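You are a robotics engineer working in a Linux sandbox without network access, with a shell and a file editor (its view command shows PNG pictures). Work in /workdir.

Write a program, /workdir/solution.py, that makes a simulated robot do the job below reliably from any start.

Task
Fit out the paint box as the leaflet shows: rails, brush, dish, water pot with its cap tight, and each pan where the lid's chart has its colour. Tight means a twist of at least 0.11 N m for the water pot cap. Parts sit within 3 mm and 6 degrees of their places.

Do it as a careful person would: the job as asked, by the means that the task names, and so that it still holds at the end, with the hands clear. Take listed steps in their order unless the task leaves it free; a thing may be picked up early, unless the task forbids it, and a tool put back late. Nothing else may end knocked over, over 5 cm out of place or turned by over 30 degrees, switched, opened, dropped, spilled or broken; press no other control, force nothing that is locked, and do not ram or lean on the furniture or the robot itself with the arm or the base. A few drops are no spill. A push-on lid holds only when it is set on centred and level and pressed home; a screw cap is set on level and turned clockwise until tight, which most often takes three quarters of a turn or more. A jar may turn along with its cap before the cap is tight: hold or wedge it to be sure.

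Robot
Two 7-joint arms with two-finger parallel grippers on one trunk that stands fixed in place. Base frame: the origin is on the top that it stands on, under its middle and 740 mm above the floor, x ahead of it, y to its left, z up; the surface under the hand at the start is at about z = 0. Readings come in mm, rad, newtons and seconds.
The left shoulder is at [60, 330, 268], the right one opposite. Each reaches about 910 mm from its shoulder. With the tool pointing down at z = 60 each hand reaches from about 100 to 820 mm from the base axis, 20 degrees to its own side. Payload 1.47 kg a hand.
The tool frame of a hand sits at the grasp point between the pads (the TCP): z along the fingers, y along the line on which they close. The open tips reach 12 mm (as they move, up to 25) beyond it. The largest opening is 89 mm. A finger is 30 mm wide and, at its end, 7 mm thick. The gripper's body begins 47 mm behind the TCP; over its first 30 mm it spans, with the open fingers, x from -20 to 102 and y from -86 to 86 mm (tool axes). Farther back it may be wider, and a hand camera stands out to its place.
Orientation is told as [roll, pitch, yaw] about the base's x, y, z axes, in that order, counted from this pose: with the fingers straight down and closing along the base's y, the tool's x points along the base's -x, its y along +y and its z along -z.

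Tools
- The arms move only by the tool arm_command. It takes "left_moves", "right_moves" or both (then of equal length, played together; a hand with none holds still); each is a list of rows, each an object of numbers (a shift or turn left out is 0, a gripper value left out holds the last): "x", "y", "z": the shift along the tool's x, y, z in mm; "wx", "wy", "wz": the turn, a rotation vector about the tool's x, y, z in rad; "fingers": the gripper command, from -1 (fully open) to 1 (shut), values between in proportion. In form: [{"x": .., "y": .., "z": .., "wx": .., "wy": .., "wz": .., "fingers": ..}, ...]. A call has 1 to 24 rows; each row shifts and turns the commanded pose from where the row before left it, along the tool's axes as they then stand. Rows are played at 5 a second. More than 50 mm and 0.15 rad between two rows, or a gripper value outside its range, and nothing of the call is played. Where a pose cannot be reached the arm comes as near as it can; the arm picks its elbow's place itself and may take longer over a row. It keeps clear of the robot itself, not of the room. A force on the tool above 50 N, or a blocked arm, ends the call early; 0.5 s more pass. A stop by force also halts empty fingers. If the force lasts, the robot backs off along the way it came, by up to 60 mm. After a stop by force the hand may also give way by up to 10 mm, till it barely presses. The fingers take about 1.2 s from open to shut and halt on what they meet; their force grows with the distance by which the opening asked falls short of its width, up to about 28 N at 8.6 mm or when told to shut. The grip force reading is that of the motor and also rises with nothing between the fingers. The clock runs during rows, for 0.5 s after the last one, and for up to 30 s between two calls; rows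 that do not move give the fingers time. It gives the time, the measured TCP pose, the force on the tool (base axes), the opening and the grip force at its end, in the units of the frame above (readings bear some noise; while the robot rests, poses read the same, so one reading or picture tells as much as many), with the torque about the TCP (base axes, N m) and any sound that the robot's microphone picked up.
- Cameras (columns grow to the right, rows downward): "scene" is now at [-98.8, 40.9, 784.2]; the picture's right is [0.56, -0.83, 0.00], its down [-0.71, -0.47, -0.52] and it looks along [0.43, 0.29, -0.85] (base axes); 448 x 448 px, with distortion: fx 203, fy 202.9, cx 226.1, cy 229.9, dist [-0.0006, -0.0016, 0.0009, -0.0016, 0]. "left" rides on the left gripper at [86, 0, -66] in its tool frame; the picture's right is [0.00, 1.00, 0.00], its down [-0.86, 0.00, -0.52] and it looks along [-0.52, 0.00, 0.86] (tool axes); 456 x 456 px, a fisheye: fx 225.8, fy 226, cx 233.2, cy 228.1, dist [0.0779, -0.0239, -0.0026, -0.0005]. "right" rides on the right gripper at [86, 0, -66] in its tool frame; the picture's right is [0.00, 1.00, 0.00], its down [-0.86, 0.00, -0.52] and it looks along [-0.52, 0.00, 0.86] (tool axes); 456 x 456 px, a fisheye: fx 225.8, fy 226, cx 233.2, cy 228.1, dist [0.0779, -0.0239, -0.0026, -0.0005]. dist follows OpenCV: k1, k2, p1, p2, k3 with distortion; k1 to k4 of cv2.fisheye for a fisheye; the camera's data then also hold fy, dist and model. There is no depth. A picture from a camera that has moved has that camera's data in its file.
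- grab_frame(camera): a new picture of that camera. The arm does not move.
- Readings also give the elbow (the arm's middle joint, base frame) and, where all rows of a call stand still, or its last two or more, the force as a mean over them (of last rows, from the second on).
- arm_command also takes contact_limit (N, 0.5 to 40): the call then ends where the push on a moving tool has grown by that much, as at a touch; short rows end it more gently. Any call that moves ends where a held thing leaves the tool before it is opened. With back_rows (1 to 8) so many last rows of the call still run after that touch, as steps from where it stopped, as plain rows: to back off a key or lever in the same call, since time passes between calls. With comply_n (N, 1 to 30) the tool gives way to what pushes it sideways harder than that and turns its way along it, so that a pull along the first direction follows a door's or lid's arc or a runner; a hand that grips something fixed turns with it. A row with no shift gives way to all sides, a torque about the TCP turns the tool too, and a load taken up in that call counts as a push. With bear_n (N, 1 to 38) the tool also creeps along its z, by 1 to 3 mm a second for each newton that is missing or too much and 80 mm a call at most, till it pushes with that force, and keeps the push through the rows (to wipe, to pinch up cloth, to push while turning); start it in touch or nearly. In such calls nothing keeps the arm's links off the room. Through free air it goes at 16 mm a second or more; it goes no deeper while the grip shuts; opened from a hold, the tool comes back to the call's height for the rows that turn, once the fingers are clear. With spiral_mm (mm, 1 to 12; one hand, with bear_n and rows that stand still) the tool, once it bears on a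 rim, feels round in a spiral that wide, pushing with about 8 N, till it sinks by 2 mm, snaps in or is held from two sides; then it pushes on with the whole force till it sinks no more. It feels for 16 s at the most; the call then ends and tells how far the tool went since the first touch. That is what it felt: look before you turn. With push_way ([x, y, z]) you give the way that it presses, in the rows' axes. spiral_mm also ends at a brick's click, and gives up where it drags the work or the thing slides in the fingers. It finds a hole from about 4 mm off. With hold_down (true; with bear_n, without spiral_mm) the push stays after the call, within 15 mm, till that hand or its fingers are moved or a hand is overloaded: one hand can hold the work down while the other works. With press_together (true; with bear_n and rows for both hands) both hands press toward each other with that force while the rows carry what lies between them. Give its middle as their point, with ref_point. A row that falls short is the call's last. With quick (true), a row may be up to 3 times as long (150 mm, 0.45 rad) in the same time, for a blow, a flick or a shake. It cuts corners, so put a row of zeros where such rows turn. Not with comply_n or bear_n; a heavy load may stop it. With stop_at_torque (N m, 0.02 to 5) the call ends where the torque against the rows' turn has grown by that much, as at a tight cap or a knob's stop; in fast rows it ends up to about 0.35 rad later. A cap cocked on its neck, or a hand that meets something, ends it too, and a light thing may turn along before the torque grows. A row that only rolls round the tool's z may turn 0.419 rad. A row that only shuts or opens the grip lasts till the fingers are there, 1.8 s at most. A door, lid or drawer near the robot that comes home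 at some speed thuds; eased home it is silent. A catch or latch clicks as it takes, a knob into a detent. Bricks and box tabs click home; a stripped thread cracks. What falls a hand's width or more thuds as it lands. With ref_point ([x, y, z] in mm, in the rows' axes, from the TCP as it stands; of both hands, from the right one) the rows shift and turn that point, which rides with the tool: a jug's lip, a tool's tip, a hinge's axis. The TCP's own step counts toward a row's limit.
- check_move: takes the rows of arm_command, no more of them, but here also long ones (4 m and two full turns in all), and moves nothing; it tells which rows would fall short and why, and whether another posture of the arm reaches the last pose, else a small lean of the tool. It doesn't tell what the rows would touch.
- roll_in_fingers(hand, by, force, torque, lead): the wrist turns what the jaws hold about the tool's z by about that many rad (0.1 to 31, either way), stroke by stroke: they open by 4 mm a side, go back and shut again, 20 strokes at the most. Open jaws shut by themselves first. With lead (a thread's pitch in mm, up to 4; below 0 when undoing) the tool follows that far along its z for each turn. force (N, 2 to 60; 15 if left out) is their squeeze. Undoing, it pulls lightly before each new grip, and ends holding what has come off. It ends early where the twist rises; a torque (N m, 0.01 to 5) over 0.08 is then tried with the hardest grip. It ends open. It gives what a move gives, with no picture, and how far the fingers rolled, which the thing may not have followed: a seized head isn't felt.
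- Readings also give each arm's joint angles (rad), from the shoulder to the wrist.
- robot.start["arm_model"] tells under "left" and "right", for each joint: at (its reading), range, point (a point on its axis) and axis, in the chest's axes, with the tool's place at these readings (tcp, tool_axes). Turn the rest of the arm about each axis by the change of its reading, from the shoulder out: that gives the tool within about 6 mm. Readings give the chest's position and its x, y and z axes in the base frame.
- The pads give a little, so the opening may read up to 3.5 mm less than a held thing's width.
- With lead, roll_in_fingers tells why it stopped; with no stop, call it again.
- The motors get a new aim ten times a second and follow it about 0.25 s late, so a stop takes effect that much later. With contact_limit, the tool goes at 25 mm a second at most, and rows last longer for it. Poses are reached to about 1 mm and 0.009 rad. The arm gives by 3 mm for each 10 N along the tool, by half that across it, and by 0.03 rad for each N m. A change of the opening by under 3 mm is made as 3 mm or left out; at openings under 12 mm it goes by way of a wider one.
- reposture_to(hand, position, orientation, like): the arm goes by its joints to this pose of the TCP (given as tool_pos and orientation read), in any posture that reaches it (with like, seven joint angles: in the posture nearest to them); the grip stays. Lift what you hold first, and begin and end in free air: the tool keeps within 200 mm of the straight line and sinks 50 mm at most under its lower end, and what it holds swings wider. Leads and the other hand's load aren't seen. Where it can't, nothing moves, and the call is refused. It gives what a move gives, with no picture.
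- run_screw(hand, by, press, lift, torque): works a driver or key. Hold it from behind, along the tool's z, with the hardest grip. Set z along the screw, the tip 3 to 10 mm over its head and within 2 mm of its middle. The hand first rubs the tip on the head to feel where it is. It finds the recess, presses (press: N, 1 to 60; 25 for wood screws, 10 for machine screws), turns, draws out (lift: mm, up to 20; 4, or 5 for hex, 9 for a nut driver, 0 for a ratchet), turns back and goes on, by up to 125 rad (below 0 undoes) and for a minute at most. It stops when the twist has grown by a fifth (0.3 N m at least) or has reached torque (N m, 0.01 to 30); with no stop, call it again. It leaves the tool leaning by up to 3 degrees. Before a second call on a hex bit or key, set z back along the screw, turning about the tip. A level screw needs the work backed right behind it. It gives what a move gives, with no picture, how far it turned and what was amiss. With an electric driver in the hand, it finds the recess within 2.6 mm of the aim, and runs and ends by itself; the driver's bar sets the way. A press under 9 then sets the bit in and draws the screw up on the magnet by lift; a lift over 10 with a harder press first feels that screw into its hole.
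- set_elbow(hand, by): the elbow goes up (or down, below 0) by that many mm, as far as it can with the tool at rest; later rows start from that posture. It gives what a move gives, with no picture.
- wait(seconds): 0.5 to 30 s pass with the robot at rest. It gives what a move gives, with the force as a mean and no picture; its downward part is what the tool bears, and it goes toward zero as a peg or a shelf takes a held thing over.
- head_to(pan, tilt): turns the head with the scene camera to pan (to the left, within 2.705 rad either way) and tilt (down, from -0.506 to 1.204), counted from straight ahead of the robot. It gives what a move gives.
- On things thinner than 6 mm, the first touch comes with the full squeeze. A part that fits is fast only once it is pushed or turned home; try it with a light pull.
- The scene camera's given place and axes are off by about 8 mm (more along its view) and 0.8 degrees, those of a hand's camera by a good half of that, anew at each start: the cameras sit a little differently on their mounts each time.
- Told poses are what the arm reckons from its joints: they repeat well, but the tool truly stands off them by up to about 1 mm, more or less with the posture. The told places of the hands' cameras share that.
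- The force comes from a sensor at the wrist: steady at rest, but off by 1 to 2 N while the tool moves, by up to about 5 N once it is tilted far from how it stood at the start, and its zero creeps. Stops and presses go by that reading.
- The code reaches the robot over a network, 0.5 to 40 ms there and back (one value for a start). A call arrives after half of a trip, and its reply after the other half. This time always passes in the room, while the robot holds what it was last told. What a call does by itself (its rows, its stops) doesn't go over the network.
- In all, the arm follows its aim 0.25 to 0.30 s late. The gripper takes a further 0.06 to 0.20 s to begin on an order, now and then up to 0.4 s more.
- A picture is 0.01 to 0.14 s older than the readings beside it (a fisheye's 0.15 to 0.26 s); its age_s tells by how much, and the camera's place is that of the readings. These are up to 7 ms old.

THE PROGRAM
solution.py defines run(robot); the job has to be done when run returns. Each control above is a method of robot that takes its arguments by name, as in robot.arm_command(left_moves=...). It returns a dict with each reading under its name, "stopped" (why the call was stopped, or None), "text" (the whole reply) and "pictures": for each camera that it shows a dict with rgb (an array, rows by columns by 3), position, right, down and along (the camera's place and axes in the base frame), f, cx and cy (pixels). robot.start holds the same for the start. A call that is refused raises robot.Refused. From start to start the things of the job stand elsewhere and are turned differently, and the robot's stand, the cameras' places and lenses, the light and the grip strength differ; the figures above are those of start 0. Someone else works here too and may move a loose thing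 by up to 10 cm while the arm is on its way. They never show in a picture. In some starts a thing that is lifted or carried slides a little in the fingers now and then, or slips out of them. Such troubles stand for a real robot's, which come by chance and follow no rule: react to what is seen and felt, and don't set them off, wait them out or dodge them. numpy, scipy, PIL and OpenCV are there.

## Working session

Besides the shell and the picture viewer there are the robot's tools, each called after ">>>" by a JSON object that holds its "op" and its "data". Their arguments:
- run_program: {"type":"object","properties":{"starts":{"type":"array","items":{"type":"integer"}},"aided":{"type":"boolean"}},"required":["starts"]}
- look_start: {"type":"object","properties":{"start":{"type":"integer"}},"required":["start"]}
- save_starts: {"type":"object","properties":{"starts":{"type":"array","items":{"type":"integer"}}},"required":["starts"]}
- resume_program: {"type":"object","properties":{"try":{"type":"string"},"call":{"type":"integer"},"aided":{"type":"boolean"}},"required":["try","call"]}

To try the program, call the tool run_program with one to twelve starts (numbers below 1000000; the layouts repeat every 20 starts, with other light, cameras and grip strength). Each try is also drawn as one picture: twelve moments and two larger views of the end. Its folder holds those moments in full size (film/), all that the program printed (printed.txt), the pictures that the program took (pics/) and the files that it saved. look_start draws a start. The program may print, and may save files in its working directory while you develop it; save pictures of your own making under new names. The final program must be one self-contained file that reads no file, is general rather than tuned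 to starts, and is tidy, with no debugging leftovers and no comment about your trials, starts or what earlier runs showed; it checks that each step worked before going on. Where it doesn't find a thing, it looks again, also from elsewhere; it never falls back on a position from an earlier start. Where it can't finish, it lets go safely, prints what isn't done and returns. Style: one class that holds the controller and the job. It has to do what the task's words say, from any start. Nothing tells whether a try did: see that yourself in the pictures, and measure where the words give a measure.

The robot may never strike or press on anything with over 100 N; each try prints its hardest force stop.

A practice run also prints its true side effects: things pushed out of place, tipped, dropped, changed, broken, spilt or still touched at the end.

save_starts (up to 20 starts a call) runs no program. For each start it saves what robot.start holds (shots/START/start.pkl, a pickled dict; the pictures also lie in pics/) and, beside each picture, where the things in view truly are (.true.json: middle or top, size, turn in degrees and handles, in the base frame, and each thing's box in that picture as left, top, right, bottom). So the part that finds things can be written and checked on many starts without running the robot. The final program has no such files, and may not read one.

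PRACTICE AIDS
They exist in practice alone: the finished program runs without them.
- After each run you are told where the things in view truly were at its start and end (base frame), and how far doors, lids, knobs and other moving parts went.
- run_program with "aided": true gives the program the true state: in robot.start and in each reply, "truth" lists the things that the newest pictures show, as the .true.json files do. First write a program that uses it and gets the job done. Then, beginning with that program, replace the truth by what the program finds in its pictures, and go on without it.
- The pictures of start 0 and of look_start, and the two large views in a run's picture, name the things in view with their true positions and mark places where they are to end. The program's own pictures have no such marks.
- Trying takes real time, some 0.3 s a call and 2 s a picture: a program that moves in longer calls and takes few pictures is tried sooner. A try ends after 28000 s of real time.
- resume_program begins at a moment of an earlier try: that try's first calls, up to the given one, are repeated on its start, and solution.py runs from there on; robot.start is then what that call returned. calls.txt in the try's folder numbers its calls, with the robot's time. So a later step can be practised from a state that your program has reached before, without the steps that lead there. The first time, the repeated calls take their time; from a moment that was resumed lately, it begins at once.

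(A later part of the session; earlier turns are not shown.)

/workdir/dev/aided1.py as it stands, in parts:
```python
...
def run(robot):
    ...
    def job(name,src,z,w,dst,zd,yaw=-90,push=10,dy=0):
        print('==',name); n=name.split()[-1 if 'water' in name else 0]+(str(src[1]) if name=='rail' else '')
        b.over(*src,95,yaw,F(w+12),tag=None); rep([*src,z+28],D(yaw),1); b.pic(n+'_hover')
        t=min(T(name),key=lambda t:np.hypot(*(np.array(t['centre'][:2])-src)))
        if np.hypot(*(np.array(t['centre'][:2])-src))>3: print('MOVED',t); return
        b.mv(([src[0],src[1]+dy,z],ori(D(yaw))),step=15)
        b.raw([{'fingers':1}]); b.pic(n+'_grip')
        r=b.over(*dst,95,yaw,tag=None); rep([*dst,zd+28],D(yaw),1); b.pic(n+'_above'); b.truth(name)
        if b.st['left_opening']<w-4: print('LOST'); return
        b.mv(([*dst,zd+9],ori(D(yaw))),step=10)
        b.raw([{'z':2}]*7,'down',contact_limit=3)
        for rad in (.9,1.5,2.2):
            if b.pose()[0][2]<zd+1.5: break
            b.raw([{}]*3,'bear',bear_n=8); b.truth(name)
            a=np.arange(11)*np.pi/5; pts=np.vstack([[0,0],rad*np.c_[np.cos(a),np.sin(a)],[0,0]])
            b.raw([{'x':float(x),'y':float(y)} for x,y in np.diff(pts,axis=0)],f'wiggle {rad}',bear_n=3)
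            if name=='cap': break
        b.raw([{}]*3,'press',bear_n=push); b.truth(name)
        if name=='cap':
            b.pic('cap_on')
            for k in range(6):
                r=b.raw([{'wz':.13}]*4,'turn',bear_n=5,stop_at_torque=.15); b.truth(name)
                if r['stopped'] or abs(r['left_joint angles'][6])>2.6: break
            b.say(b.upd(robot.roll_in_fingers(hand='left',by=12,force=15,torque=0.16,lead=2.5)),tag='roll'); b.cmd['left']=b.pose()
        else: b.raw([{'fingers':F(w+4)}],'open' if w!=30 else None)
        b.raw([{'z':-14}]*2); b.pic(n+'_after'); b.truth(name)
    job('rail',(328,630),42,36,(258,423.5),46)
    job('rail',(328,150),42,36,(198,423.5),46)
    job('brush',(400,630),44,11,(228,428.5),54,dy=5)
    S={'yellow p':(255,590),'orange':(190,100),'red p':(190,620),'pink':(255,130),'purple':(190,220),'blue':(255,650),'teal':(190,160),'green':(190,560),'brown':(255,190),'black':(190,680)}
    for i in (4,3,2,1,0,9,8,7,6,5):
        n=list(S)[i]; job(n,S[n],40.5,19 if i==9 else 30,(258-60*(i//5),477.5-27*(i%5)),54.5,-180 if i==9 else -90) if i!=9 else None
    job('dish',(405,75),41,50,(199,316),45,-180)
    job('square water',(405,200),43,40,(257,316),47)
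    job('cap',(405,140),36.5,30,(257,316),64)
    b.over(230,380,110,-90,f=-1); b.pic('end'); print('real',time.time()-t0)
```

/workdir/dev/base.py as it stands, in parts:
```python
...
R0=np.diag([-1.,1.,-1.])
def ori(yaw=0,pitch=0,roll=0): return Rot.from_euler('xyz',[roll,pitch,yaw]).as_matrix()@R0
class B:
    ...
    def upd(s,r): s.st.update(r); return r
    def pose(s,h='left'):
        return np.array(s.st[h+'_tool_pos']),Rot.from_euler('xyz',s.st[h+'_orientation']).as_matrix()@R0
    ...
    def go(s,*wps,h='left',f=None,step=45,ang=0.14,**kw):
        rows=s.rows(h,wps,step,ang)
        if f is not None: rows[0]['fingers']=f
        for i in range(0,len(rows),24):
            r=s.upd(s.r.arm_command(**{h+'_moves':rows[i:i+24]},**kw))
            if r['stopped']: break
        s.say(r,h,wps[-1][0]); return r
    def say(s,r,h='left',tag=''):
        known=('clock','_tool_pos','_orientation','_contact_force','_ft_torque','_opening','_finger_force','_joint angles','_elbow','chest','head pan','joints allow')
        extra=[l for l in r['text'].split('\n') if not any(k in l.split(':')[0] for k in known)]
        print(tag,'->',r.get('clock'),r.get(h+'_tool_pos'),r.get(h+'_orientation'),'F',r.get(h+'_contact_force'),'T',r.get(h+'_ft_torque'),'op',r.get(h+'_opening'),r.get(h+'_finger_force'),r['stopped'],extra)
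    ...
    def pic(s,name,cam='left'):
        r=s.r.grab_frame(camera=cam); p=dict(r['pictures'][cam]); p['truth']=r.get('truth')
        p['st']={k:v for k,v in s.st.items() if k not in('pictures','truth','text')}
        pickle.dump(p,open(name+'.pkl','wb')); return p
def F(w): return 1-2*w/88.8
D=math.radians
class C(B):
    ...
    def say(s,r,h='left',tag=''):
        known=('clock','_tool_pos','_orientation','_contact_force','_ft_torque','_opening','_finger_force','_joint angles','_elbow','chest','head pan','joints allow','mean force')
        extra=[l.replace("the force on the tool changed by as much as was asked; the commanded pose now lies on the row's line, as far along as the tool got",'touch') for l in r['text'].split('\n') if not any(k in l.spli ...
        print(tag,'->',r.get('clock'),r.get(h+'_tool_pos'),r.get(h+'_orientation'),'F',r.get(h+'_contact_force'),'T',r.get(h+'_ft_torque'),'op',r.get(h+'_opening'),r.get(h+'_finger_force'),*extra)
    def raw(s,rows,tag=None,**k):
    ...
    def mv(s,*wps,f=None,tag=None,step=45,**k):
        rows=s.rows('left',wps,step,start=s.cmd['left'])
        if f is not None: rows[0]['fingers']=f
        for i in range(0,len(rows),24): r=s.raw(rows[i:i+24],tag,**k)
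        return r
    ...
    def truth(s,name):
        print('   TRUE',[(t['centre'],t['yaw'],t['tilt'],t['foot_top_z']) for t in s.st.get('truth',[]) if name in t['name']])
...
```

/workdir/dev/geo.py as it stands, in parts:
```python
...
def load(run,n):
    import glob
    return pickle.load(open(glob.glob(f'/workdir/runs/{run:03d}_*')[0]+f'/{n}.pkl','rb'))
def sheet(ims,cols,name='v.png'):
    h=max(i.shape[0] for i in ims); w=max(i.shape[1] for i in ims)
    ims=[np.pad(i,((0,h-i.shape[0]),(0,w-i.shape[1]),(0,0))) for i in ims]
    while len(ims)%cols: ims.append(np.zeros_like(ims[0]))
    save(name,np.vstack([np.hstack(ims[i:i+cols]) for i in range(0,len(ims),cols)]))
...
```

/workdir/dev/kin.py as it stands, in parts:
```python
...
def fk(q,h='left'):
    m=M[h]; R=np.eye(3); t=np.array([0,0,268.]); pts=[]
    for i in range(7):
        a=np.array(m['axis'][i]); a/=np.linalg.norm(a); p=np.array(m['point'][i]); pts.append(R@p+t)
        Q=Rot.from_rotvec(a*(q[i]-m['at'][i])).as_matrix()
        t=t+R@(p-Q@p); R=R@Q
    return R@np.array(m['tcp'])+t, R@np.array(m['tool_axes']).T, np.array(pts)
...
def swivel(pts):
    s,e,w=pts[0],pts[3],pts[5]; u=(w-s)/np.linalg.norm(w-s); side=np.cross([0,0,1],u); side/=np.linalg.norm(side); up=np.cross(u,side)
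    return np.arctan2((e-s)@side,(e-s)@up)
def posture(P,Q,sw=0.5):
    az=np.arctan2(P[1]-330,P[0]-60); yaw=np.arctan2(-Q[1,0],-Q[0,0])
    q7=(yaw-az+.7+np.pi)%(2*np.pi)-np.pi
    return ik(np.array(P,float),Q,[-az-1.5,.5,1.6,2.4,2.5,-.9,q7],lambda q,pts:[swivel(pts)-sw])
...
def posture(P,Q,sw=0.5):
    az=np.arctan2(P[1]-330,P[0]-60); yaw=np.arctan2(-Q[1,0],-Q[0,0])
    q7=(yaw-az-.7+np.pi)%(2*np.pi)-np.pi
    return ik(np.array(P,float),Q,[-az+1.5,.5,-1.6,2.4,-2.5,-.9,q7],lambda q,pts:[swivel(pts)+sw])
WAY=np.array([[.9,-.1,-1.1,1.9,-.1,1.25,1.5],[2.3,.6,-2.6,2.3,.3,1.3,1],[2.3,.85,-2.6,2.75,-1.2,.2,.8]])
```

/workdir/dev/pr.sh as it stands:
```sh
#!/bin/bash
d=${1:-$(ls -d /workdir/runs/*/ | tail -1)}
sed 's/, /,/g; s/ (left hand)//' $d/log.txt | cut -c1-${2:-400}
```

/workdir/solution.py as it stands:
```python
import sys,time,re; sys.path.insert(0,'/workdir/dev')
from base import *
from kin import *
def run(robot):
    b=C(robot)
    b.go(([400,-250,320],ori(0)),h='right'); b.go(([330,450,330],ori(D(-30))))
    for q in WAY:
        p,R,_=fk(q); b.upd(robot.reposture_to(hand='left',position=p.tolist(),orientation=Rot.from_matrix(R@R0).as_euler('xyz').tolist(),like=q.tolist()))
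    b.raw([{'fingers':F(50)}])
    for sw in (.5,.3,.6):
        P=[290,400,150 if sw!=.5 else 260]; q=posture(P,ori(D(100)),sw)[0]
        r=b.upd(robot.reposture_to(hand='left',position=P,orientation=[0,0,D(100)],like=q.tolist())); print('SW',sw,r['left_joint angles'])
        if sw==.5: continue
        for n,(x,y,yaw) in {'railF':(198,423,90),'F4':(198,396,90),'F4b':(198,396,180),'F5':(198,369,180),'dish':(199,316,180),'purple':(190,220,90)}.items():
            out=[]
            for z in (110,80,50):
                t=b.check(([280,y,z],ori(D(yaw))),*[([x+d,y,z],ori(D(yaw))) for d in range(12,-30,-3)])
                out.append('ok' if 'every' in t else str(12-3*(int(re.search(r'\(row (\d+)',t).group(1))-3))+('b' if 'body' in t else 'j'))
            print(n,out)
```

View /workdir/pics/v.png

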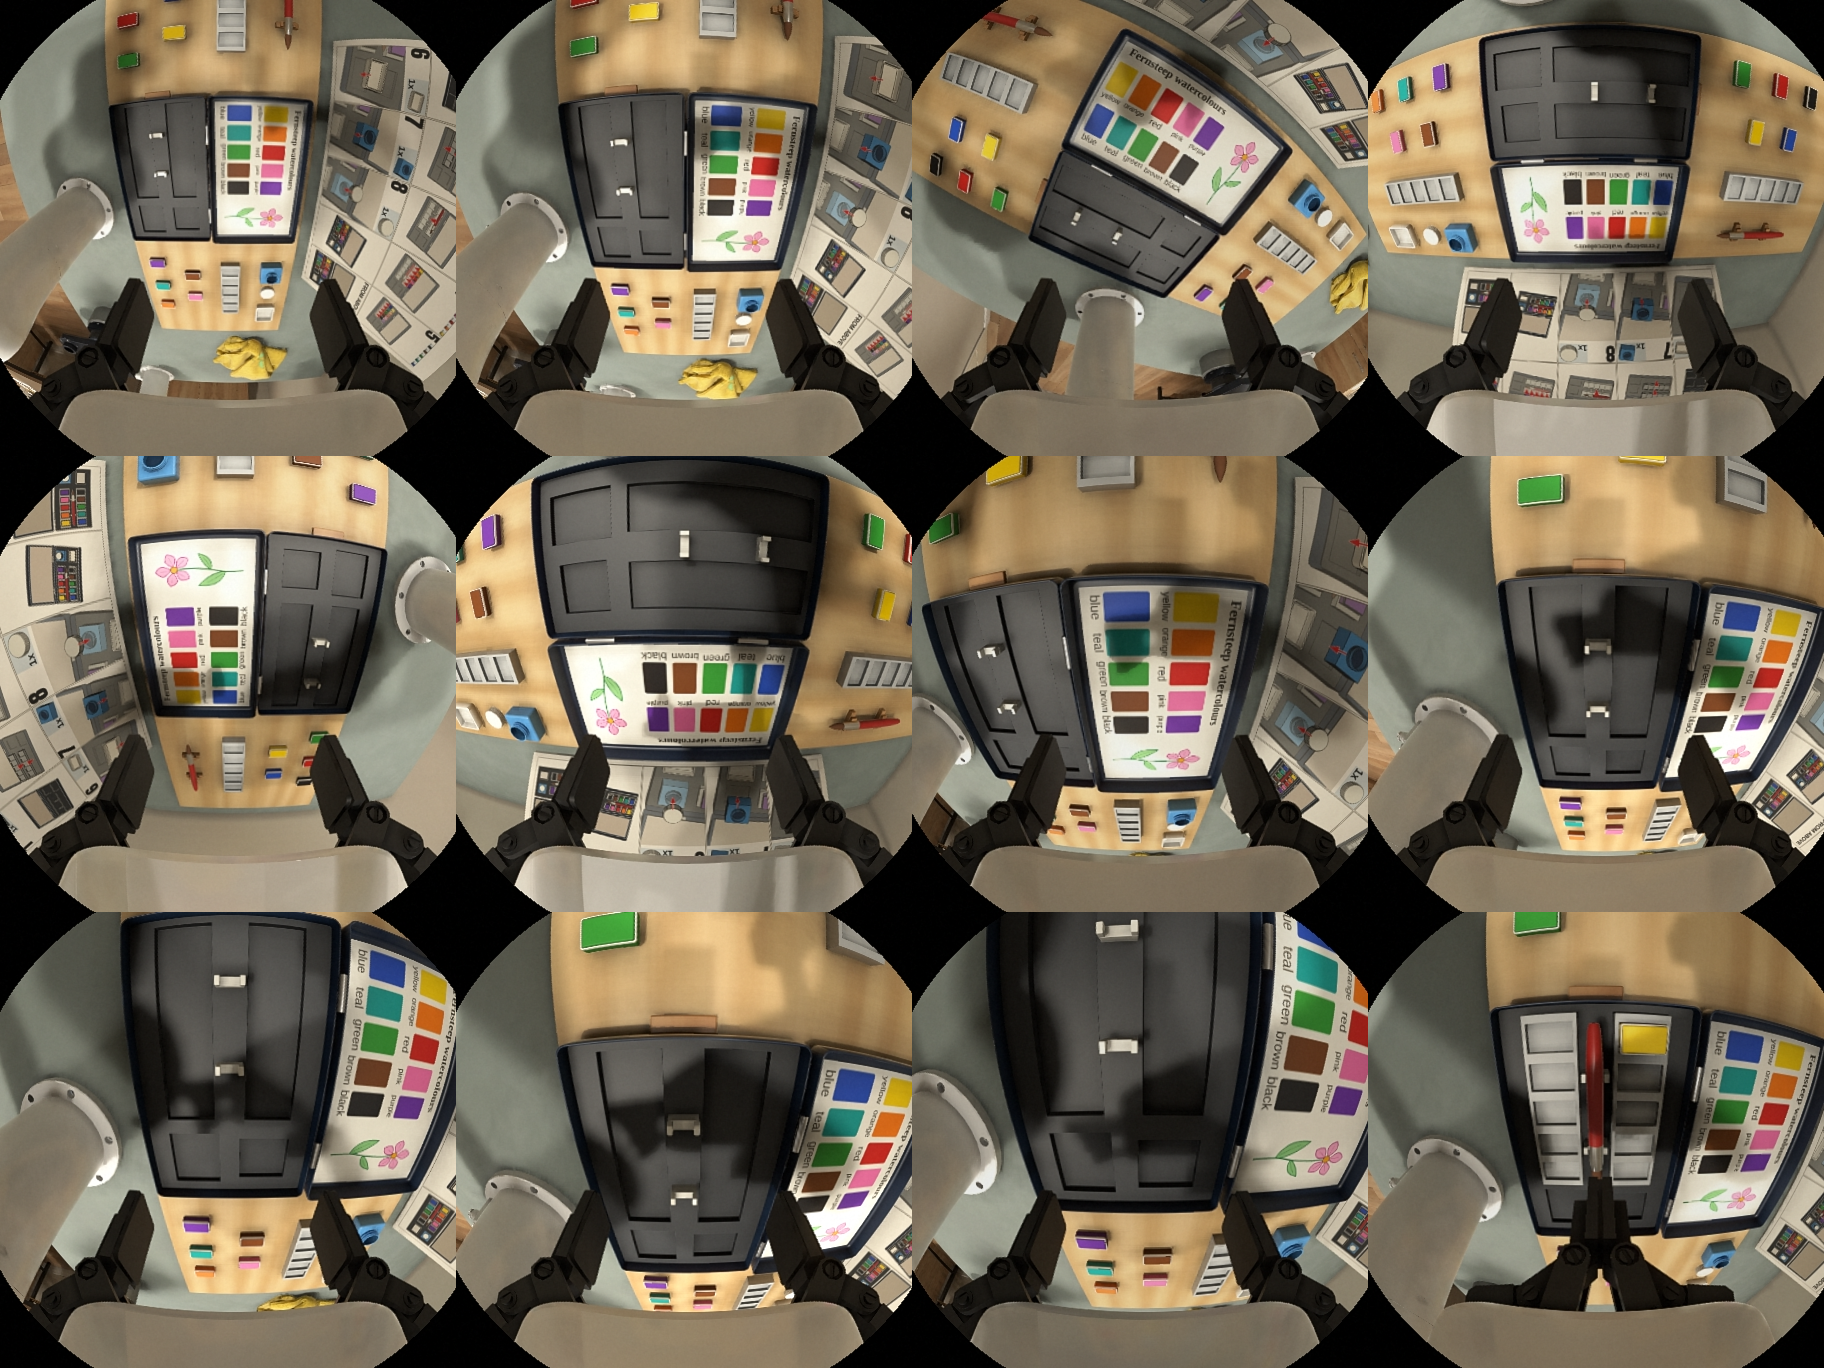

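```bash
cd /workdir; cat > dev/aided2.py <<'EOF'
import sys,time; sys.path.insert(0,'/workdir/dev')
from base import *
from kin import posture,fk,WAY,swivel
def run(robot):
    b=C(robot); t0=time.time()
    def Q(tag=''):
        q=np.array(b.st['left_joint angles']); print('   q',tag,np.round(q,2),'sw',round(swivel(fk(q)[2]),2))
    def rep(P,yaw,tag=None,sw=.5):
        q=posture(P,ori(yaw),sw)[0]; t=time.time(); c=b.st['clock']; q0=np.array(b.st['left_joint angles'])
        try: r=b.upd(robot.reposture_to(hand='left',position=list(map(float,P)),orientation=[0,0,float(yaw)],like=q.tolist()))
        except robot.Refused as e: print('REFUSED',P,e); return
        b.cmd['left']=(np.array(P,float),ori(yaw))
        if tag: print('rep',round(time.time()-t,1),round(r['clock']-c,1),'drift',np.abs(q0-q).max().round(2),np.abs(r['left_joint angles']-q).max().round(2),np.round(b.pose()[0]-P,1))
    def T(name): return [t for t in b.st['truth'] if name in t['name']]
    b.go(([400,-250,320],ori(0)),h='right'); b.go(([330,450,330],ori(D(-30)))); b.pic('first')
    for q in WAY:
        p,R,_=fk(q)
        r=b.upd(robot.reposture_to(hand='left',position=p.tolist(),orientation=Rot.from_matrix(R@R0).as_euler('xyz').tolist(),like=q.tolist()))
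    rep([290,400,260],D(100)); b.pic('c0'); Q()
    for i,(P,yaw) in enumerate([([320,620,190],0),([350,400,130],0),([320,160,190],0),([330,420,130],80),([270,390,130],170),([350,420,80],90),([240,400,80],90)]):
        b.mv((P,ori(D(yaw))),tag='view'); b.pic(f'c{i+1}'); Q()
    def over(x,y,z,yaw,f=None):
        p,R=b.cmd['left']; b.mv(([p[0],p[1],max(p[2],100)],R))
        ym=np.clip((p[1]+y)/2,250,520)
        b.mv(([300,ym,110],ori(D(90))),f=f); Q('via')
        if abs(swivel(fk(np.array(b.st['left_joint angles']))[2])+.5)>.15: rep([300,ym,110],D(90),1)
        b.mv(([max(x,270),y,100],ori(D(yaw))),([x,y,100],ori(D(yaw))),([x,y,z],ori(D(yaw))),tag='over'); Q()
    def job(name,src,z,w,dst,zd,yaw=90,yaw2=90,push=10,dy=0):
        print('==',name); n=name.split()[-1 if 'water' in name else 0]+(str(src[1]) if name=='rail' else '')
        over(*src,z+28,yaw,F(w+14)); b.pic(n+'_hover')
        t=min(T(name),key=lambda t:np.hypot(*(np.array(t['centre'][:2])-src)))
        if np.hypot(*(np.array(t['centre'][:2])-src))>3: print('MOVED',t); return
        b.mv(([src[0],src[1]+dy,z],ori(D(yaw))),step=15)
        b.raw([{'fingers':1}]); b.pic(n+'_grip')
        over(*dst,zd+28,yaw2); b.pic(n+'_above'); b.truth(name)
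        if b.st['left_opening']<w-4: print('LOST'); return
        b.mv(([*dst,zd+10],ori(D(yaw2))),step=10); b.pic(n+'_near')
        b.raw([{'z':2}]*7,'down',contact_limit=3)
        for rad in (.9,1.5,2.2):
            if b.pose()[0][2]<zd+1.5: break
            b.raw([{}]*3,'bear',bear_n=8); b.truth(name)
            if name=='cap': break
            a=np.arange(11)*np.pi/5; pts=np.vstack([[0,0],rad*np.c_[np.cos(a),np.sin(a)],[0,0]])
            b.raw([{'x':float(x),'y':float(y)} for x,y in np.diff(pts,axis=0)],f'wiggle {rad}',bear_n=3)
        b.raw([{}]*3,'press',bear_n=push); b.truth(name)
        if name=='cap':
            b.pic('cap_on')
            for k in range(6):
                r=b.raw([{'wz':.13}]*4,'turn',bear_n=5,stop_at_torque=.15); b.truth(name)
                if r['stopped'] or abs(r['left_joint angles'][6])>2.6: break
            b.say(b.upd(robot.roll_in_fingers(hand='left',by=12,force=15,torque=0.16,lead=2.5)),tag='roll'); b.cmd['left']=b.pose()
        else: b.raw([{'fingers':F(w+4)}],'open')
        b.raw([{'z':-14}]*2); b.pic(n+'_after'); b.truth(name)
    job('rail',(328,630),42,36,(258,423.5),46)
    job('rail',(328,150),42,36,(198,423.5),46)
    job('brush',(400,630),44,11,(228,428.5),54,dy=5)
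    S={'yellow p':(255,590),'orange':(190,100),'red p':(190,620),'pink':(255,130),'purple':(190,220),'blue':(255,650),'teal':(190,160),'green':(190,560),'brown':(255,190),'black':(190,680)}
    for i in (4,3,2,1,0,9,8,7,6,5):
        n=list(S)[i]; y=180 if i==9 else 90; job(n,S[n],40.5,19 if i==9 else 30,(258-60*(i//5),477.5-27*(i%5)),54.5,y,y)
    job('dish',(405,75),41,50,(199,316),45,0,180)
    job('square water',(405,200),43,40,(257,316),47)
    job('cap',(405,140),36.5,30,(257,316),64,90,170)
    b.raw([{'z':-20}]); over(260,400,110,90,f=-1); b.pic('end'); print('real',time.time()-t0)
EOF
cp dev/aided2.py solution.py
```

```text
(no output)
```

>>> {"op": "run_program", "data": {"starts": [0], "aided": true}}

```text
start 0: the program ran to its end; ended at 411 s after 337 calls; force stops 0; side effects: none; picture: runs/013_start0/film.png
truly, at the start (base frame, mm): pan rail middle [328.0, 630.0, 16.0], turned -90.0 degrees; pan rail middle [328.0, 150.0, 16.0], turned -90.0 degrees; yellow paint pan middle [255.0, 590.0, 15.0], turned -90.0 degrees; orange paint pan middle [190.0, 100.0, 15.0], turned -90.0 degrees; red paint pan middle [190.0, 620.0, 15.0], turned -90.0 degrees; pink paint pan middle [255.0, 130.0, 15.0], turned -90.0 degrees; purple paint pan middle [190.0, 220.0, 15.0], turned -90.0 degrees; blue paint pan middle [255.0, 650.0, 15.0], turned -90.0 degrees; teal paint pan middle [190.0, 160.0, 15.0], turned -90.0 degrees; green paint pan middle [190.0, 560.0, 15.0], turned -90.0 degrees; brown paint pan middle [255.0, 190.0, 15.0], turned -90.0 degrees; black paint pan middle [190.0, 680.0, 15.0], turned -90.0 degrees; red travel brush middle [400.0, 630.0, 23.0], turned -90.0 degrees; square mixing dish middle [405.0,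 75.0, 17.0], turned -90.0 degrees; square water pot middle [405.0, 200.0, 24.0], turned -90.0 degrees; water pot cap middle [405.0, 140.0, 14.0], turned -90.0 degrees
truly, at the end (base frame, mm): pan rail middle [259.0, 424.0, 20.0], turned -90.0 degrees; pan rail middle [198.0, 424.0, 20.0], turned -90.0 degrees; yellow paint pan middle [259.0, 478.0, 29.0], turned -90.0 degrees; orange paint pan middle [259.0, 451.0, 29.0], turned -90.0 degrees; red paint pan middle [259.0, 424.0, 29.0], turned -90.0 degrees; pink paint pan middle [259.0, 397.0, 29.0], turned -90.0 degrees; purple paint pan middle [259.0, 370.0, 29.0], turned -90.0 degrees; blue paint pan middle [199.0, 478.0, 29.0], turned -90.0 degrees; teal paint pan middle [198.0, 451.0, 29.0], turned -90.0 degrees; green paint pan middle [281.0, 567.0, 15.0], turned -88.0 degrees; brown paint pan middle [198.0, 397.0, 29.0], turned -90.0 degrees; black paint pan middle [198.0, 370.0, 29.0], turned -90.0 degrees; red travel brush middle [229.0, 424.0, 33.0], turned -90.0 degrees; square mixing dish middle [200.0, 317.0, 21.0], turned 90.0 degrees; square water pot middle [257.0, 316.0, 28.0], turned -89.0 degrees; water pot cap middle [257.0, 316.0, 39.0], turned 170.0 degrees
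truly, parts that move: paint box lid turns from 0 (shut) to 180 (open) degrees: 180 at the start, 180 to 180 on the way, 180 at the end
```

```bash
cd /workdir; dev/pr.sh runs/013_start0 230 | grep -v '^open\|^view' | awk '/^== (red|orange|yellow|teal|blue|pink)/{skip=1} /^== (black|brown|green|dish|square|cap|purple|rail|brush)/{skip=0} !skip || /^rep|^==|wiggle/' 
```

```text
[400,-250,320] -> 2.8 [400.7,-249.3,319.5] [0.0,0.0,-0.002] F [0.1,0.0,0.0] T [0.0,0.01,0.0] op 88.8 0.0
[330,450,330] -> 6.0 [330.3,451.0,330.3] [0.0,0.0,-0.516] F [0.0,0.1,0.0] T [-0.01,0.01,0.0] op 88.8 0.0
   q  [ 1.54  0.59 -2.28  2.28 -2.68 -1.3   0.78] sw -0.57
   q  [-0.07  0.42 -1.    1.83 -2.75 -1.11 -1.21] sw -0.37
   q  [ 0.68  0.12 -0.98  2.26 -3.01 -0.82 -0.39] sw -0.1
   q  [ 1.95  0.53 -1.73  2.18 -2.56 -1.13 -0.09] sw -0.58
   q  [ 1.06  0.54 -1.7   2.38 -2.47 -0.96  0.3 ] sw -0.56
   q  [ 1.17  1.04 -2.    2.69 -2.18 -1.27  1.42] sw -1.02
   q  [ 0.85  0.65 -1.47  2.38 -2.27 -0.91  0.34] sw -0.66
   q  [ 1.31  0.55 -2.01  2.76 -2.4  -0.78  0.23] sw -0.51
== rail
   q via [ 0.55  0.49 -1.48  2.32 -2.5  -0.89  0.2 ] sw -0.5
over -> 39.7 [327.7,628.9,69.9] [0.002,0.002,1.569] F [-0.4,0.1,0.0] T [0.0,-0.06,0.0] op 49.9 0.1
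   q  [-0.07  0.76 -1.11  1.96 -2.31 -0.98 -0.02] sw -0.67
   q via [ 0.52  0.48 -1.45  2.3  -2.51 -0.88  0.21] sw -0.49
over -> 46.8 [258.1,423.0,74.1] [0.002,0.0,1.567] F [0.0,-0.1,-0.2] T [0.03,-0.01,0.02] op 36.0 27.7
   q  [ 1.12  0.43 -1.82  2.66 -2.48 -0.72  0.3 ] sw -0.43
   TRUE [([258.0,424.0,48.0],-90.0,0,[41.0,55.0]),([328.0,150.0,16.0],-90.0,0,[9.0,23.0])]
down -> 50.6 [257.9,422.5,45.8] [0.001,0.0,1.567] F [0.1,-0.1,1.0] T [0.0,-0.02,0.03] op 36.0 27.3 stopped in row 7: touch
press -> 51.8 [258.1,422.6,45.7] [0.001,0.0,1.567] F [-1.9,-1.2,11.9] T [0.03,0.02,0.02] op 36.0 28.3
   TRUE [([258.0,424.0,20.0],-90.0,0,[13.0,27.0]),([328.0,150.0,16.0],-90.0,0,[9.0,23.0])]
   TRUE [([258.0,424.0,20.0],-90.0,0,[13.0,27.0]),([328.0,150.0,16.0],-90.0,0,[9.0,23.0])]
== rail
   q via [ 1.63  0.76 -1.86  2.58 -2.26 -1.03  0.69] sw -0.77
rep 2.5 1.0 drift 0.27 0.06 [-0.5  0.1 -0.1]
over -> 59.3 [327.8,150.1,70.1] [0.0,0.0,1.571] F [-0.1,0.3,0.4] T [-0.04,-0.02,0.01] op 49.9 0.0
   q  [ 1.67  0.75 -1.42  2.32 -2.17 -0.96  1.18] sw -0.75
   q via [ 1.71  0.55 -1.85  2.55 -2.44 -0.89  0.9 ] sw -0.55
over -> 66.3 [197.9,423.3,74.2] [0.0,0.0,1.569] F [-0.2,-0.1,-0.4] T [0.02,-0.04,0.0] op 36.0 27.5
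   q  [ 1.52  0.35 -2.33  2.8  -2.7  -0.64  0.37] sw -0.26
   TRUE [([258.0,424.0,20.0],-90.0,0,[13.0,27.0]),([198.0,423.0,48.0],-90.0,0,[41.0,55.0])]
down -> 69.3 [198.0,423.9,46.1] [0.0,0.0,1.571] F [0.2,0.0,1.3] T [0.05,0.0,0.02] op 36.0 27.9 stopped in row 7: touch
press -> 70.5 [198.3,424.0,46.0] [0.002,0.002,1.571] F [-2.0,-0.9,10.7] T [0.27,0.02,0.09] op 36.0 28.0
   TRUE [([258.0,424.0,20.0],-90.0,0,[13.0,27.0]),([199.0,424.0,20.0],-90.0,0,[13.0,27.0])]
   TRUE [([258.0,424.0,20.0],-90.0,0,[13.0,27.0]),([199.0,424.0,20.0],-90.0,0,[13.0,27.0])]
== brush
   q via [ 0.43  0.34 -1.29  2.28 -2.69 -0.82  0.4 ] sw -0.33
rep 2.1 1.0 drift 0.21 0.01 [-0.6  0.1  0.2]
over -> 78.2 [400.1,630.9,71.9] [0.0,-0.002,1.571] F [0.3,-0.1,0.2] T [0.02,0.03,0.0] op 24.8 0.1
   q  [-0.06  0.9  -1.08  1.7  -2.26 -1.1   0.15] sw -0.77
   q via [ 0.52  0.48 -1.46  2.3  -2.51 -0.89  0.22] sw -0.49
over -> 85.3 [228.9,428.0,82.3] [0.0,0.0,1.572] F [0.1,-0.2,0.2] T [0.04,0.01,0.01] op 10.8 28.0
   q  [ 1.23  0.46 -2.04  2.73 -2.51 -0.74  0.22] sw -0.42
   TRUE [([229.0,422.0,61.0],-90.0,1,[55.0,67.0])]
down -> 89.1 [227.7,428.8,54.3] [0.0,0.0,1.572] F [-0.2,0.5,0.5] T [-0.04,-0.02,0.01] op 10.8 28.2 stopped in row 7: touch
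press -> 90.2 [227.8,428.9,54.2] [0.002,0.0,1.572] F [-2.1,-1.3,11.3] T [-0.01,0.04,0.03] op 10.8 27.6
   TRUE [([228.0,423.0,33.0],-90.0,1,[27.0,39.0])]
   TRUE [([228.0,423.0,33.0],-90.0,0,[28.0,39.0])]
== purple
   q via [ 1.5   0.74 -1.87  2.6  -2.29 -1.02  0.56] sw -0.74
rep 3.0 1.0 drift 0.24 0.05 [-0.7  0.2  0.3]
over -> 97.5 [189.3,220.1,68.4] [0.0,-0.002,1.573] F [0.1,0.1,-0.3] T [0.0,0.0,0.01] op 43.9 0.0
   q  [ 2.28  0.82 -1.99  2.9  -2.17 -0.93  0.98] sw -0.76
   q via [ 1.68  0.56 -1.86  2.56 -2.44 -0.9   0.86] sw -0.56
over -> 103.6 [257.4,370.0,82.6] [-0.002,0.002,1.571] F [-0.2,0.1,0.1] T [-0.01,-0.03,0.01] op 30.0 28.0
   q  [ 1.56  0.41 -2.02  2.7  -2.56 -0.71  0.62] sw -0.38
   TRUE [([258.0,370.0,57.0],-90.0,0,[51.0,63.0])]
down -> 106.6 [257.8,369.9,53.7] [0.0,0.002,1.571] F [0.1,0.2,0.8] T [0.04,-0.01,0.0] op 30.0 27.6 stopped in row 7: touch
press -> 107.8 [258.2,370.0,53.4] [0.002,0.002,1.571] F [-1.5,-0.8,10.7] T [0.04,0.04,0.03] op 30.0 27.7
   TRUE [([258.0,370.0,28.0],-90.0,0,[22.0,34.0])]
   TRUE [([258.0,370.0,29.0],-90.0,0,[23.0,35.0])]
== pink
rep 1.7 0.9 drift 0.18 0.06 [-0.4  0.4 -0.1]
wiggle 0.9 -> 129.8 [258.3,396.4,54.8] [0.0,-0.002,1.569] F [1.2,1.3,3.1] T [0.01,0.06,0.0] op 30.0 27.6
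== red p
wiggle 0.9 -> 150.0 [258.4,423.5,54.6] [0.0,-0.004,1.571] F [-0.5,2.3,2.9] T [0.01,0.07,0.0] op 30.0 28.3
== orange
rep 1.4 1.0 drift 0.21 0.06 [0.1 0.4 0.5]
wiggle 0.9 -> 172.5 [258.4,450.5,54.5] [0.002,0.004,1.571] F [-0.4,-0.6,3.8] T [0.0,0.1,0.02] op 30.0 27.9
== yellow p
wiggle 0.9 -> 192.2 [258.6,477.6,53.7] [0.0,0.0,1.571] F [-1.4,0.0,4.0] T [-0.02,-0.01,0.01] op 30.0 27.8
== black
   q via [ 0.48  0.41 -1.39  2.29 -2.59 -0.85  0.3 ] sw -0.42
over -> 201.2 [189.6,680.5,69.2] [-0.002,-0.002,-3.141] F [0.0,0.0,0.4] T [0.01,0.0,0.02] op 34.0 0.1
   q  [-0.27  0.87 -1.34  2.12 -2.12 -1.06  0.98] sw -0.85
   q via [ 0.49  0.43 -1.4   2.29 -2.58 -0.86  0.28] sw -0.43
over -> 211.2 [198.1,369.6,83.2] [0.0,0.002,3.14] F [0.0,0.2,0.1] T [-0.02,0.0,0.03] op 18.8 27.4
   q  [ 1.33  0.98 -2.13  2.99 -2.21 -1.07  1.48] sw -0.85
   TRUE [([198.0,370.0,57.0],-90.0,0,[51.0,63.0])]
down -> 214.2 [198.5,370.1,54.5] [0.0,0.002,3.14] F [-0.3,-0.2,1.4] T [0.07,-0.03,0.02] op 18.8 27.8 stopped in row 7: touch
press -> 215.4 [198.7,370.3,54.3] [0.002,0.0,3.14] F [-1.7,-1.1,10.3] T [0.08,0.04,0.03] op 18.8 28.4
   TRUE [([198.0,370.0,28.0],-90.0,0,[22.0,34.0])]
   TRUE [([198.0,370.0,29.0],-90.0,0,[23.0,35.0])]
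== brown
   q via [ 1.66  0.72 -1.84  2.57 -2.29 -1.01  0.75] sw -0.73
rep 1.6 1.0 drift 0.24 0.06 [-0.5 -0.1  0. ]
over -> 224.1 [254.5,190.1,68.7] [0.004,-0.004,1.571] F [0.0,0.5,0.6] T [-0.05,0.0,0.02] op 43.9 0.0
   q  [ 1.99  0.67 -1.7   2.64 -2.21 -0.87  1.11] sw -0.67
   q via [ 1.7   0.51 -1.86  2.54 -2.48 -0.87  0.92] sw -0.51
over -> 230.2 [198.0,396.2,82.8] [0.002,0.001,1.571] F [-0.2,-0.1,0.4] T [0.02,-0.03,0.02] op 30.0 27.5
   q  [ 1.69  0.45 -2.4   2.85 -2.66 -0.7   0.43] sw -0.31
   TRUE [([198.0,396.0,57.0],-90.0,0,[51.0,63.0])]
down -> 232.8 [198.2,396.7,58.7] [0.002,0.001,1.571] F [-0.5,0.1,0.5] T [-0.02,-0.05,0.02] op 30.0 27.7 stopped in row 5: touch
bear -> 234.0 [198.4,397.1,56.8] [0.0,0.003,1.571] F [-2.2,-0.1,5.7] T [0.03,-0.08,0.02] op 30.0 28.0
   TRUE [([198.0,397.0,31.0],-90.0,0,[25.0,37.0])]
wiggle 0.9 -> 237.0 [197.7,396.6,55.0] [0.0,0.003,1.571] F [-1.8,0.0,3.7] T [0.01,-0.06,0.02] op 30.0 27.9
press -> 238.1 [197.8,396.7,54.7] [-0.005,0.003,1.571] F [-4.2,-1.0,10.9] T [-0.02,-0.23,0.0] op 30.0 28.0
   TRUE [([198.0,396.0,29.0],-90.0,0,[23.0,35.0])]
   TRUE [([198.0,396.0,29.0],-90.0,0,[23.0,35.0])]
== green
   q via [ 0.74  0.28 -1.46  2.36 -2.74 -0.79  0.57] sw -0.29
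rep 1.4 1.1 drift 0.29 0.02 [0.2 0.1 0.5]
over -> 245.2 [189.8,559.8,68.1] [0.002,0.004,1.571] F [-0.2,0.0,0.2] T [0.01,-0.02,0.02] op 43.9 0.0
   q  [ 0.15  0.37 -1.42  2.48 -2.55 -0.7  -0.17] sw -0.37
MOVED {'name': 'green paint pan','centre': [231.0,563.0,15.0],'size': [19.0,30.0,12.0],'yaw': -89.0,'tilt': 0,'foot_top_z': [9.0,21.0]}
== teal
rep 1.9 1.0 drift 0.25 0.06 [-0.2  0.2  0.5]
wiggle 0.9 -> 264.7 [198.8,451.9,58.2] [-0.002,0.002,1.571] F [-0.2,-0.5,4.1] T [0.02,-0.11,0.01] op 30.0 27.3
wiggle 1.5 -> 268.8 [198.2,450.4,58.1] [0.002,0.002,1.571] F [-0.4,0.5,1.2] T [0.03,-0.04,0.01] op 30.0 28.3
wiggle 2.2 -> 273.0 [197.7,450.1,54.9] [0.002,0.004,1.571] F [-3.1,-0.8,4.4] T [0.0,-0.06,-0.01] op 30.0 27.8
== blue
== dish
   q via [ 1.62  0.89 -1.85  2.6  -2.17 -1.13  0.63] sw -0.9
rep 2.1 1.2 drift 0.39 0.05 [0.1 0.1 0.2]
over -> 301.1 [405.5,75.4,69.1] [0.002,0.002,0.002] F [-0.1,0.3,0.1] T [-0.02,-0.02,0.01] op 64.0 0.1
   q  [ 1.25  0.74 -0.91  1.8  -2.44 -0.96  0.04] sw -0.56
   q via [ 1.81  0.55 -1.81  2.52 -2.43 -0.9   1.04] sw -0.56
over -> 312.4 [200.0,315.9,73.5] [0.0,0.0,-3.14] F [-0.1,0.0,-0.1] T [0.02,-0.03,0.02] op 49.9 27.4
   q  [ 1.71  0.95 -2.11  3.   -2.18 -1.02  1.85] sw -0.82
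   TRUE [([200.0,316.0,48.0],90.0,0,[41.0,56.0])]
down -> 314.8 [199.8,316.1,51.2] [0.0,-0.002,-3.14] F [-0.2,0.0,-0.2] T [0.01,-0.05,0.01] op 49.9 27.6 stopped in row 4: touch
bear -> 316.0 [199.6,315.8,46.1] [0.0,0.0,-3.14] F [-0.3,0.2,0.8] T [0.04,-0.05,0.02] op 49.9 27.0
   TRUE [([200.0,316.0,21.0],90.0,0,[13.0,28.0])]
wiggle 0.9 -> 319.0 [199.7,316.2,46.1] [0.0,0.0,-3.14] F [-1.0,-0.1,0.5] T [0.05,-0.06,0.02] op 49.9 26.8
press -> 320.2 [199.7,316.2,45.9] [-0.001,0.0,-3.14] F [-3.2,-0.6,11.3] T [0.11,-0.06,0.02] op 49.9 27.3
   TRUE [([200.0,316.0,20.0],90.0,0,[13.0,28.0])]
   TRUE [([200.0,316.0,21.0],90.0,0,[13.0,28.0])]
== square water
   q via [ 1.79  0.55 -1.81  2.52 -2.44 -0.9   1.02] sw -0.55
over -> 328.9 [404.9,200.5,71.4] [0.003,-0.002,1.569] F [-0.2,-0.1,0.1] T [0.04,-0.05,0.02] op 54.0 0.0
   q  [ 1.27  0.76 -1.26  2.12 -2.23 -0.98  1.07] sw -0.72
   q via [ 1.79  0.52 -1.81  2.52 -2.46 -0.88  1.04] sw -0.53
over -> 335.4 [256.8,315.4,75.4] [0.001,0.0,1.57] F [0.0,0.2,-0.2] T [-0.01,-0.02,0.01] op 40.0 27.4
   q  [ 1.8   0.42 -1.99  2.72 -2.52 -0.7   0.85] sw -0.39
   TRUE [([257.0,315.0,55.0],-90.0,0,[41.0,70.0])]
down -> 338.4 [257.0,315.9,47.8] [0.001,0.0,1.57] F [-0.3,-0.3,0.8] T [0.04,-0.06,0.02] op 40.0 27.1 stopped in row 7: touch
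press -> 339.6 [257.2,315.9,47.7] [0.003,0.0,1.57] F [-2.2,-0.4,8.4] T [0.04,-0.06,0.02] op 40.0 27.3
   TRUE [([257.0,316.0,27.0],-90.0,0,[13.0,42.0])]
   TRUE [([258.0,316.0,28.0],-90.0,0,[13.0,42.0])]
== cap
   q via [ 1.81  0.53 -1.79  2.51 -2.45 -0.89  1.07] sw -0.54
over -> 345.6 [405.2,140.2,64.7] [0.002,-0.002,1.571] F [-0.2,-0.3,0.1] T [0.07,-0.03,0.02] op 43.9 0.0
   q  [ 1.35  0.84 -1.22  2.01 -2.19 -1.03  1.22] sw -0.78
   q via [ 1.81  0.51 -1.79  2.51 -2.47 -0.88  1.09] sw -0.52
over -> 353.5 [256.9,316.0,92.4] [0.0,0.0,2.965] F [-0.4,-0.3,0.2] T [0.05,-0.06,0.02] op 30.0 27.8
   q  [ 1.61  0.84 -1.97  2.78 -2.21 -1.02  1.83] sw -0.8
   TRUE [([257.0,316.0,70.0],-10.0,0,[64.0,75.0])]
down -> 356.2 [257.5,316.1,66.7] [0.0,0.0,2.965] F [0.0,0.0,0.8] T [0.04,-0.05,0.01] op 30.0 27.4 stopped in row 6: touch
bear -> 357.3 [257.6,316.0,66.6] [-0.002,0.002,2.965] F [-0.2,0.9,6.5] T [0.06,-0.04,0.01] op 30.0 27.4
   TRUE [([257.0,316.0,44.0],-10.0,0,[39.0,49.0])]
press -> 358.5 [257.9,316.1,66.5] [0.0,0.0,2.965] F [-1.5,-0.1,9.4] T [0.04,-0.01,0.01] op 30.0 28.0
   TRUE [([257.0,316.0,44.0],-10.0,0,[39.0,49.0])]
turn -> 359.9 [257.4,315.9,66.4] [-0.002,0.002,2.445] F [-0.5,0.0,4.0] T [0.08,-0.07,0.04] op 30.0 27.7
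   TRUE [([257.0,316.0,43.0],-40.0,0,[38.0,49.0])]
turn -> 361.3 [257.0,315.6,65.9] [0.0,0.0,1.925] F [-0.5,0.0,4.2] T [0.06,-0.05,0.04] op 30.0 28.3
   TRUE [([257.0,316.0,43.0],-70.0,0,[38.0,48.0])]
turn -> 362.7 [256.8,315.6,65.6] [0.0,0.0,1.41] F [-0.4,-0.3,4.0] T [0.02,-0.05,0.04] op 30.0 27.7
   TRUE [([257.0,316.0,43.0],-99.0,0,[38.0,48.0])]
turn -> 364.0 [256.7,315.6,65.4] [0.002,0.002,0.887] F [-1.4,0.0,4.3] T [0.0,-0.08,0.04] op 30.0 28.1
   TRUE [([257.0,316.0,43.0],-129.0,0,[38.0,48.0])]
turn -> 365.4 [256.9,315.7,65.2] [0.002,0.002,0.365] F [-1.0,0.1,4.7] T [-0.01,-0.05,0.04] op 30.0 27.4
   TRUE [([258.0,316.0,42.0],-159.0,0,[37.0,48.0])]
turn -> 366.8 [257.0,315.8,65.0] [0.002,0.004,-0.155] F [-1.2,0.0,4.4] T [0.08,-0.05,0.04] op 30.0 28.3
   TRUE [([258.0,316.0,42.0],171.0,0,[37.0,47.0])]
roll -> 403.7 [257.2,315.8,63.7] [0.002,0.002,0.789] F [-0.6,-0.3,0.1] T [0.05,-0.1,0.03] op 43.9 0.0 fingers rolled: 6.039 strokes: 5 stopped: the twist at the wrist rose to the torque asked for
   TRUE [([257.0,316.0,39.0],170.0,0,[34.0,44.0])]
   q via [ 1.23  1.06 -1.87  2.63 -2.08 -1.27  0.18] sw -1.07
rep 1.6 1.4 drift 0.56 0.05 [0.1 0.1 0.3]
over -> 410.7 [259.8,399.7,110.2] [-0.002,-0.002,1.572] F [-0.3,0.1,-0.1] T [0.0,-0.05,0.02] op 88.3 0.0
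   q  [ 1.42  0.51 -2.06  2.65 -2.53 -0.85  0.44] sw -0.47
real 1069.4620244503021
```

View /workdir/runs/013_start0/film.png

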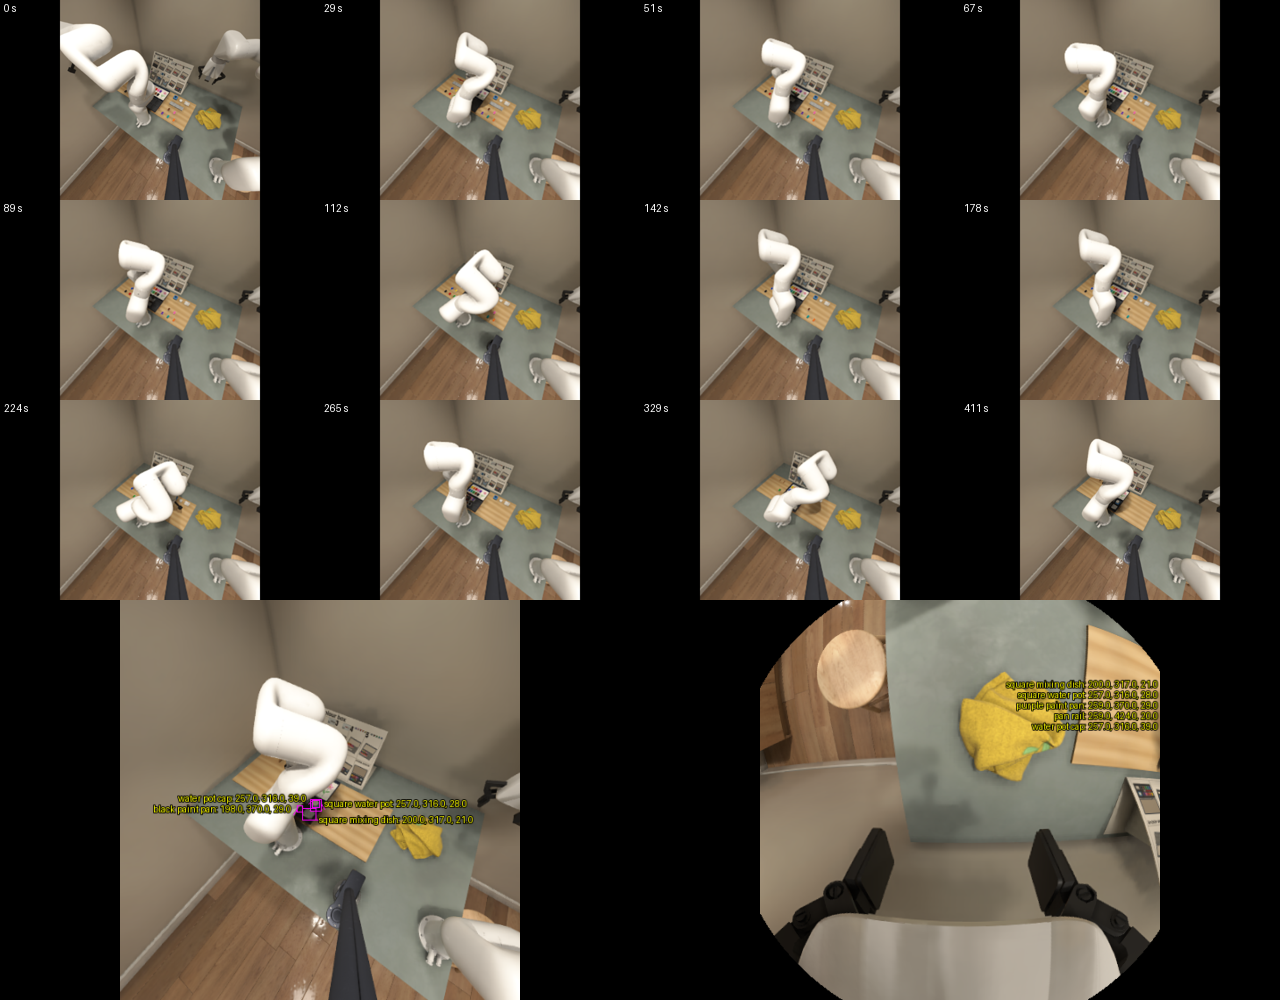

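```bash
cd /workdir/dev; python3 -c "
from geo import *
ims=[]
for n in ['rail150','brush','red p','black']:
    for s in ['hover','grip','near','after']: ims.append(load(13,n+'_'+s)['rgb'][:340])
sheet(ims,4)
ims=[]
for n in ['brown','dish','water','cap']:
    for s in ['hover','grip','near','after']: ims.append(load(13,n+'_'+s)['rgb'][:340])
sheet(ims,4,'v2.png')
" 2>&1 | tail -1; ls ../runs/013_start0 | tr '\n' ' '
```

```text
FileNotFoundError: [Errno 2] No such file or directory: '/workdir/runs/013_start0/red p_hover.pkl'
black_above.pkl black_after.pkl black_grip.pkl black_hover.pkl black_near.pkl blue_above.pkl blue_after.pkl blue_grip.pkl blue_hover.pkl blue_near.pkl brown_above.pkl brown_after.pkl brown_grip.pkl brown_hover.pkl brown_near.pkl brush_above.pkl brush_after.pkl brush_grip.pkl brush_hover.pkl brush_near.pkl c0.pkl c1.pkl c2.pkl c3.pkl c4.pkl c5.pkl c6.pkl c7.pkl calls.txt cap_above.pkl cap_after.pkl cap_grip.pkl cap_hover.pkl cap_near.pkl cap_on.pkl dish_above.pkl dish_after.pkl dish_grip.pkl dish_hover.pkl dish_near.pkl end.pkl film film.png first.pkl green_hover.pkl log.txt orange_above.pkl orange_after.pkl orange_grip.pkl orange_hover.pkl orange_near.pkl pics pink_above.pkl pink_after.pkl pink_grip.pkl pink_hover.pkl pink_near.pkl printed.txt purple_above.pkl purple_after.pkl purple_grip.pkl purple_hover.pkl purple_near.pkl rail150_above.pkl rail150_after.pkl rail150_grip.pkl rail150_hover.pkl rail150_near.pkl rail630_above.pkl rail630_after.pkl rail630_grip.pkl rail630_hover.pkl rail630_near.pkl red_above.pkl red_after.pkl red_grip.pkl red_hover.pkl red_near.pkl solution.py teal_above.pkl teal_after.pkl teal_grip.pkl teal_hover.pkl teal_near.pkl water_above.pkl water_after.pkl water_grip.pkl water_hover.pkl water_near.pkl yellow_above.pkl yellow_after.pkl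 yellow_grip.pkl yellow_hover.pkl yellow_near.pkl 
```

```bash
cd /workdir/dev; python3 -c "
from geo import *
ims=[]
for n in ['rail150','brush','red','black']:
    for s in ['hover','grip','near','after']: ims.append(load(13,n+'_'+s)['rgb'][:320])
sheet(ims,4)
ims=[]
for n in ['brown','dish','water','cap']:
    for s in ['hover','grip','near','after']: ims.append(load(13,n+'_'+s)['rgb'][:320])
sheet(ims,4,'v2.png')
"
```

```text
(no output)
```

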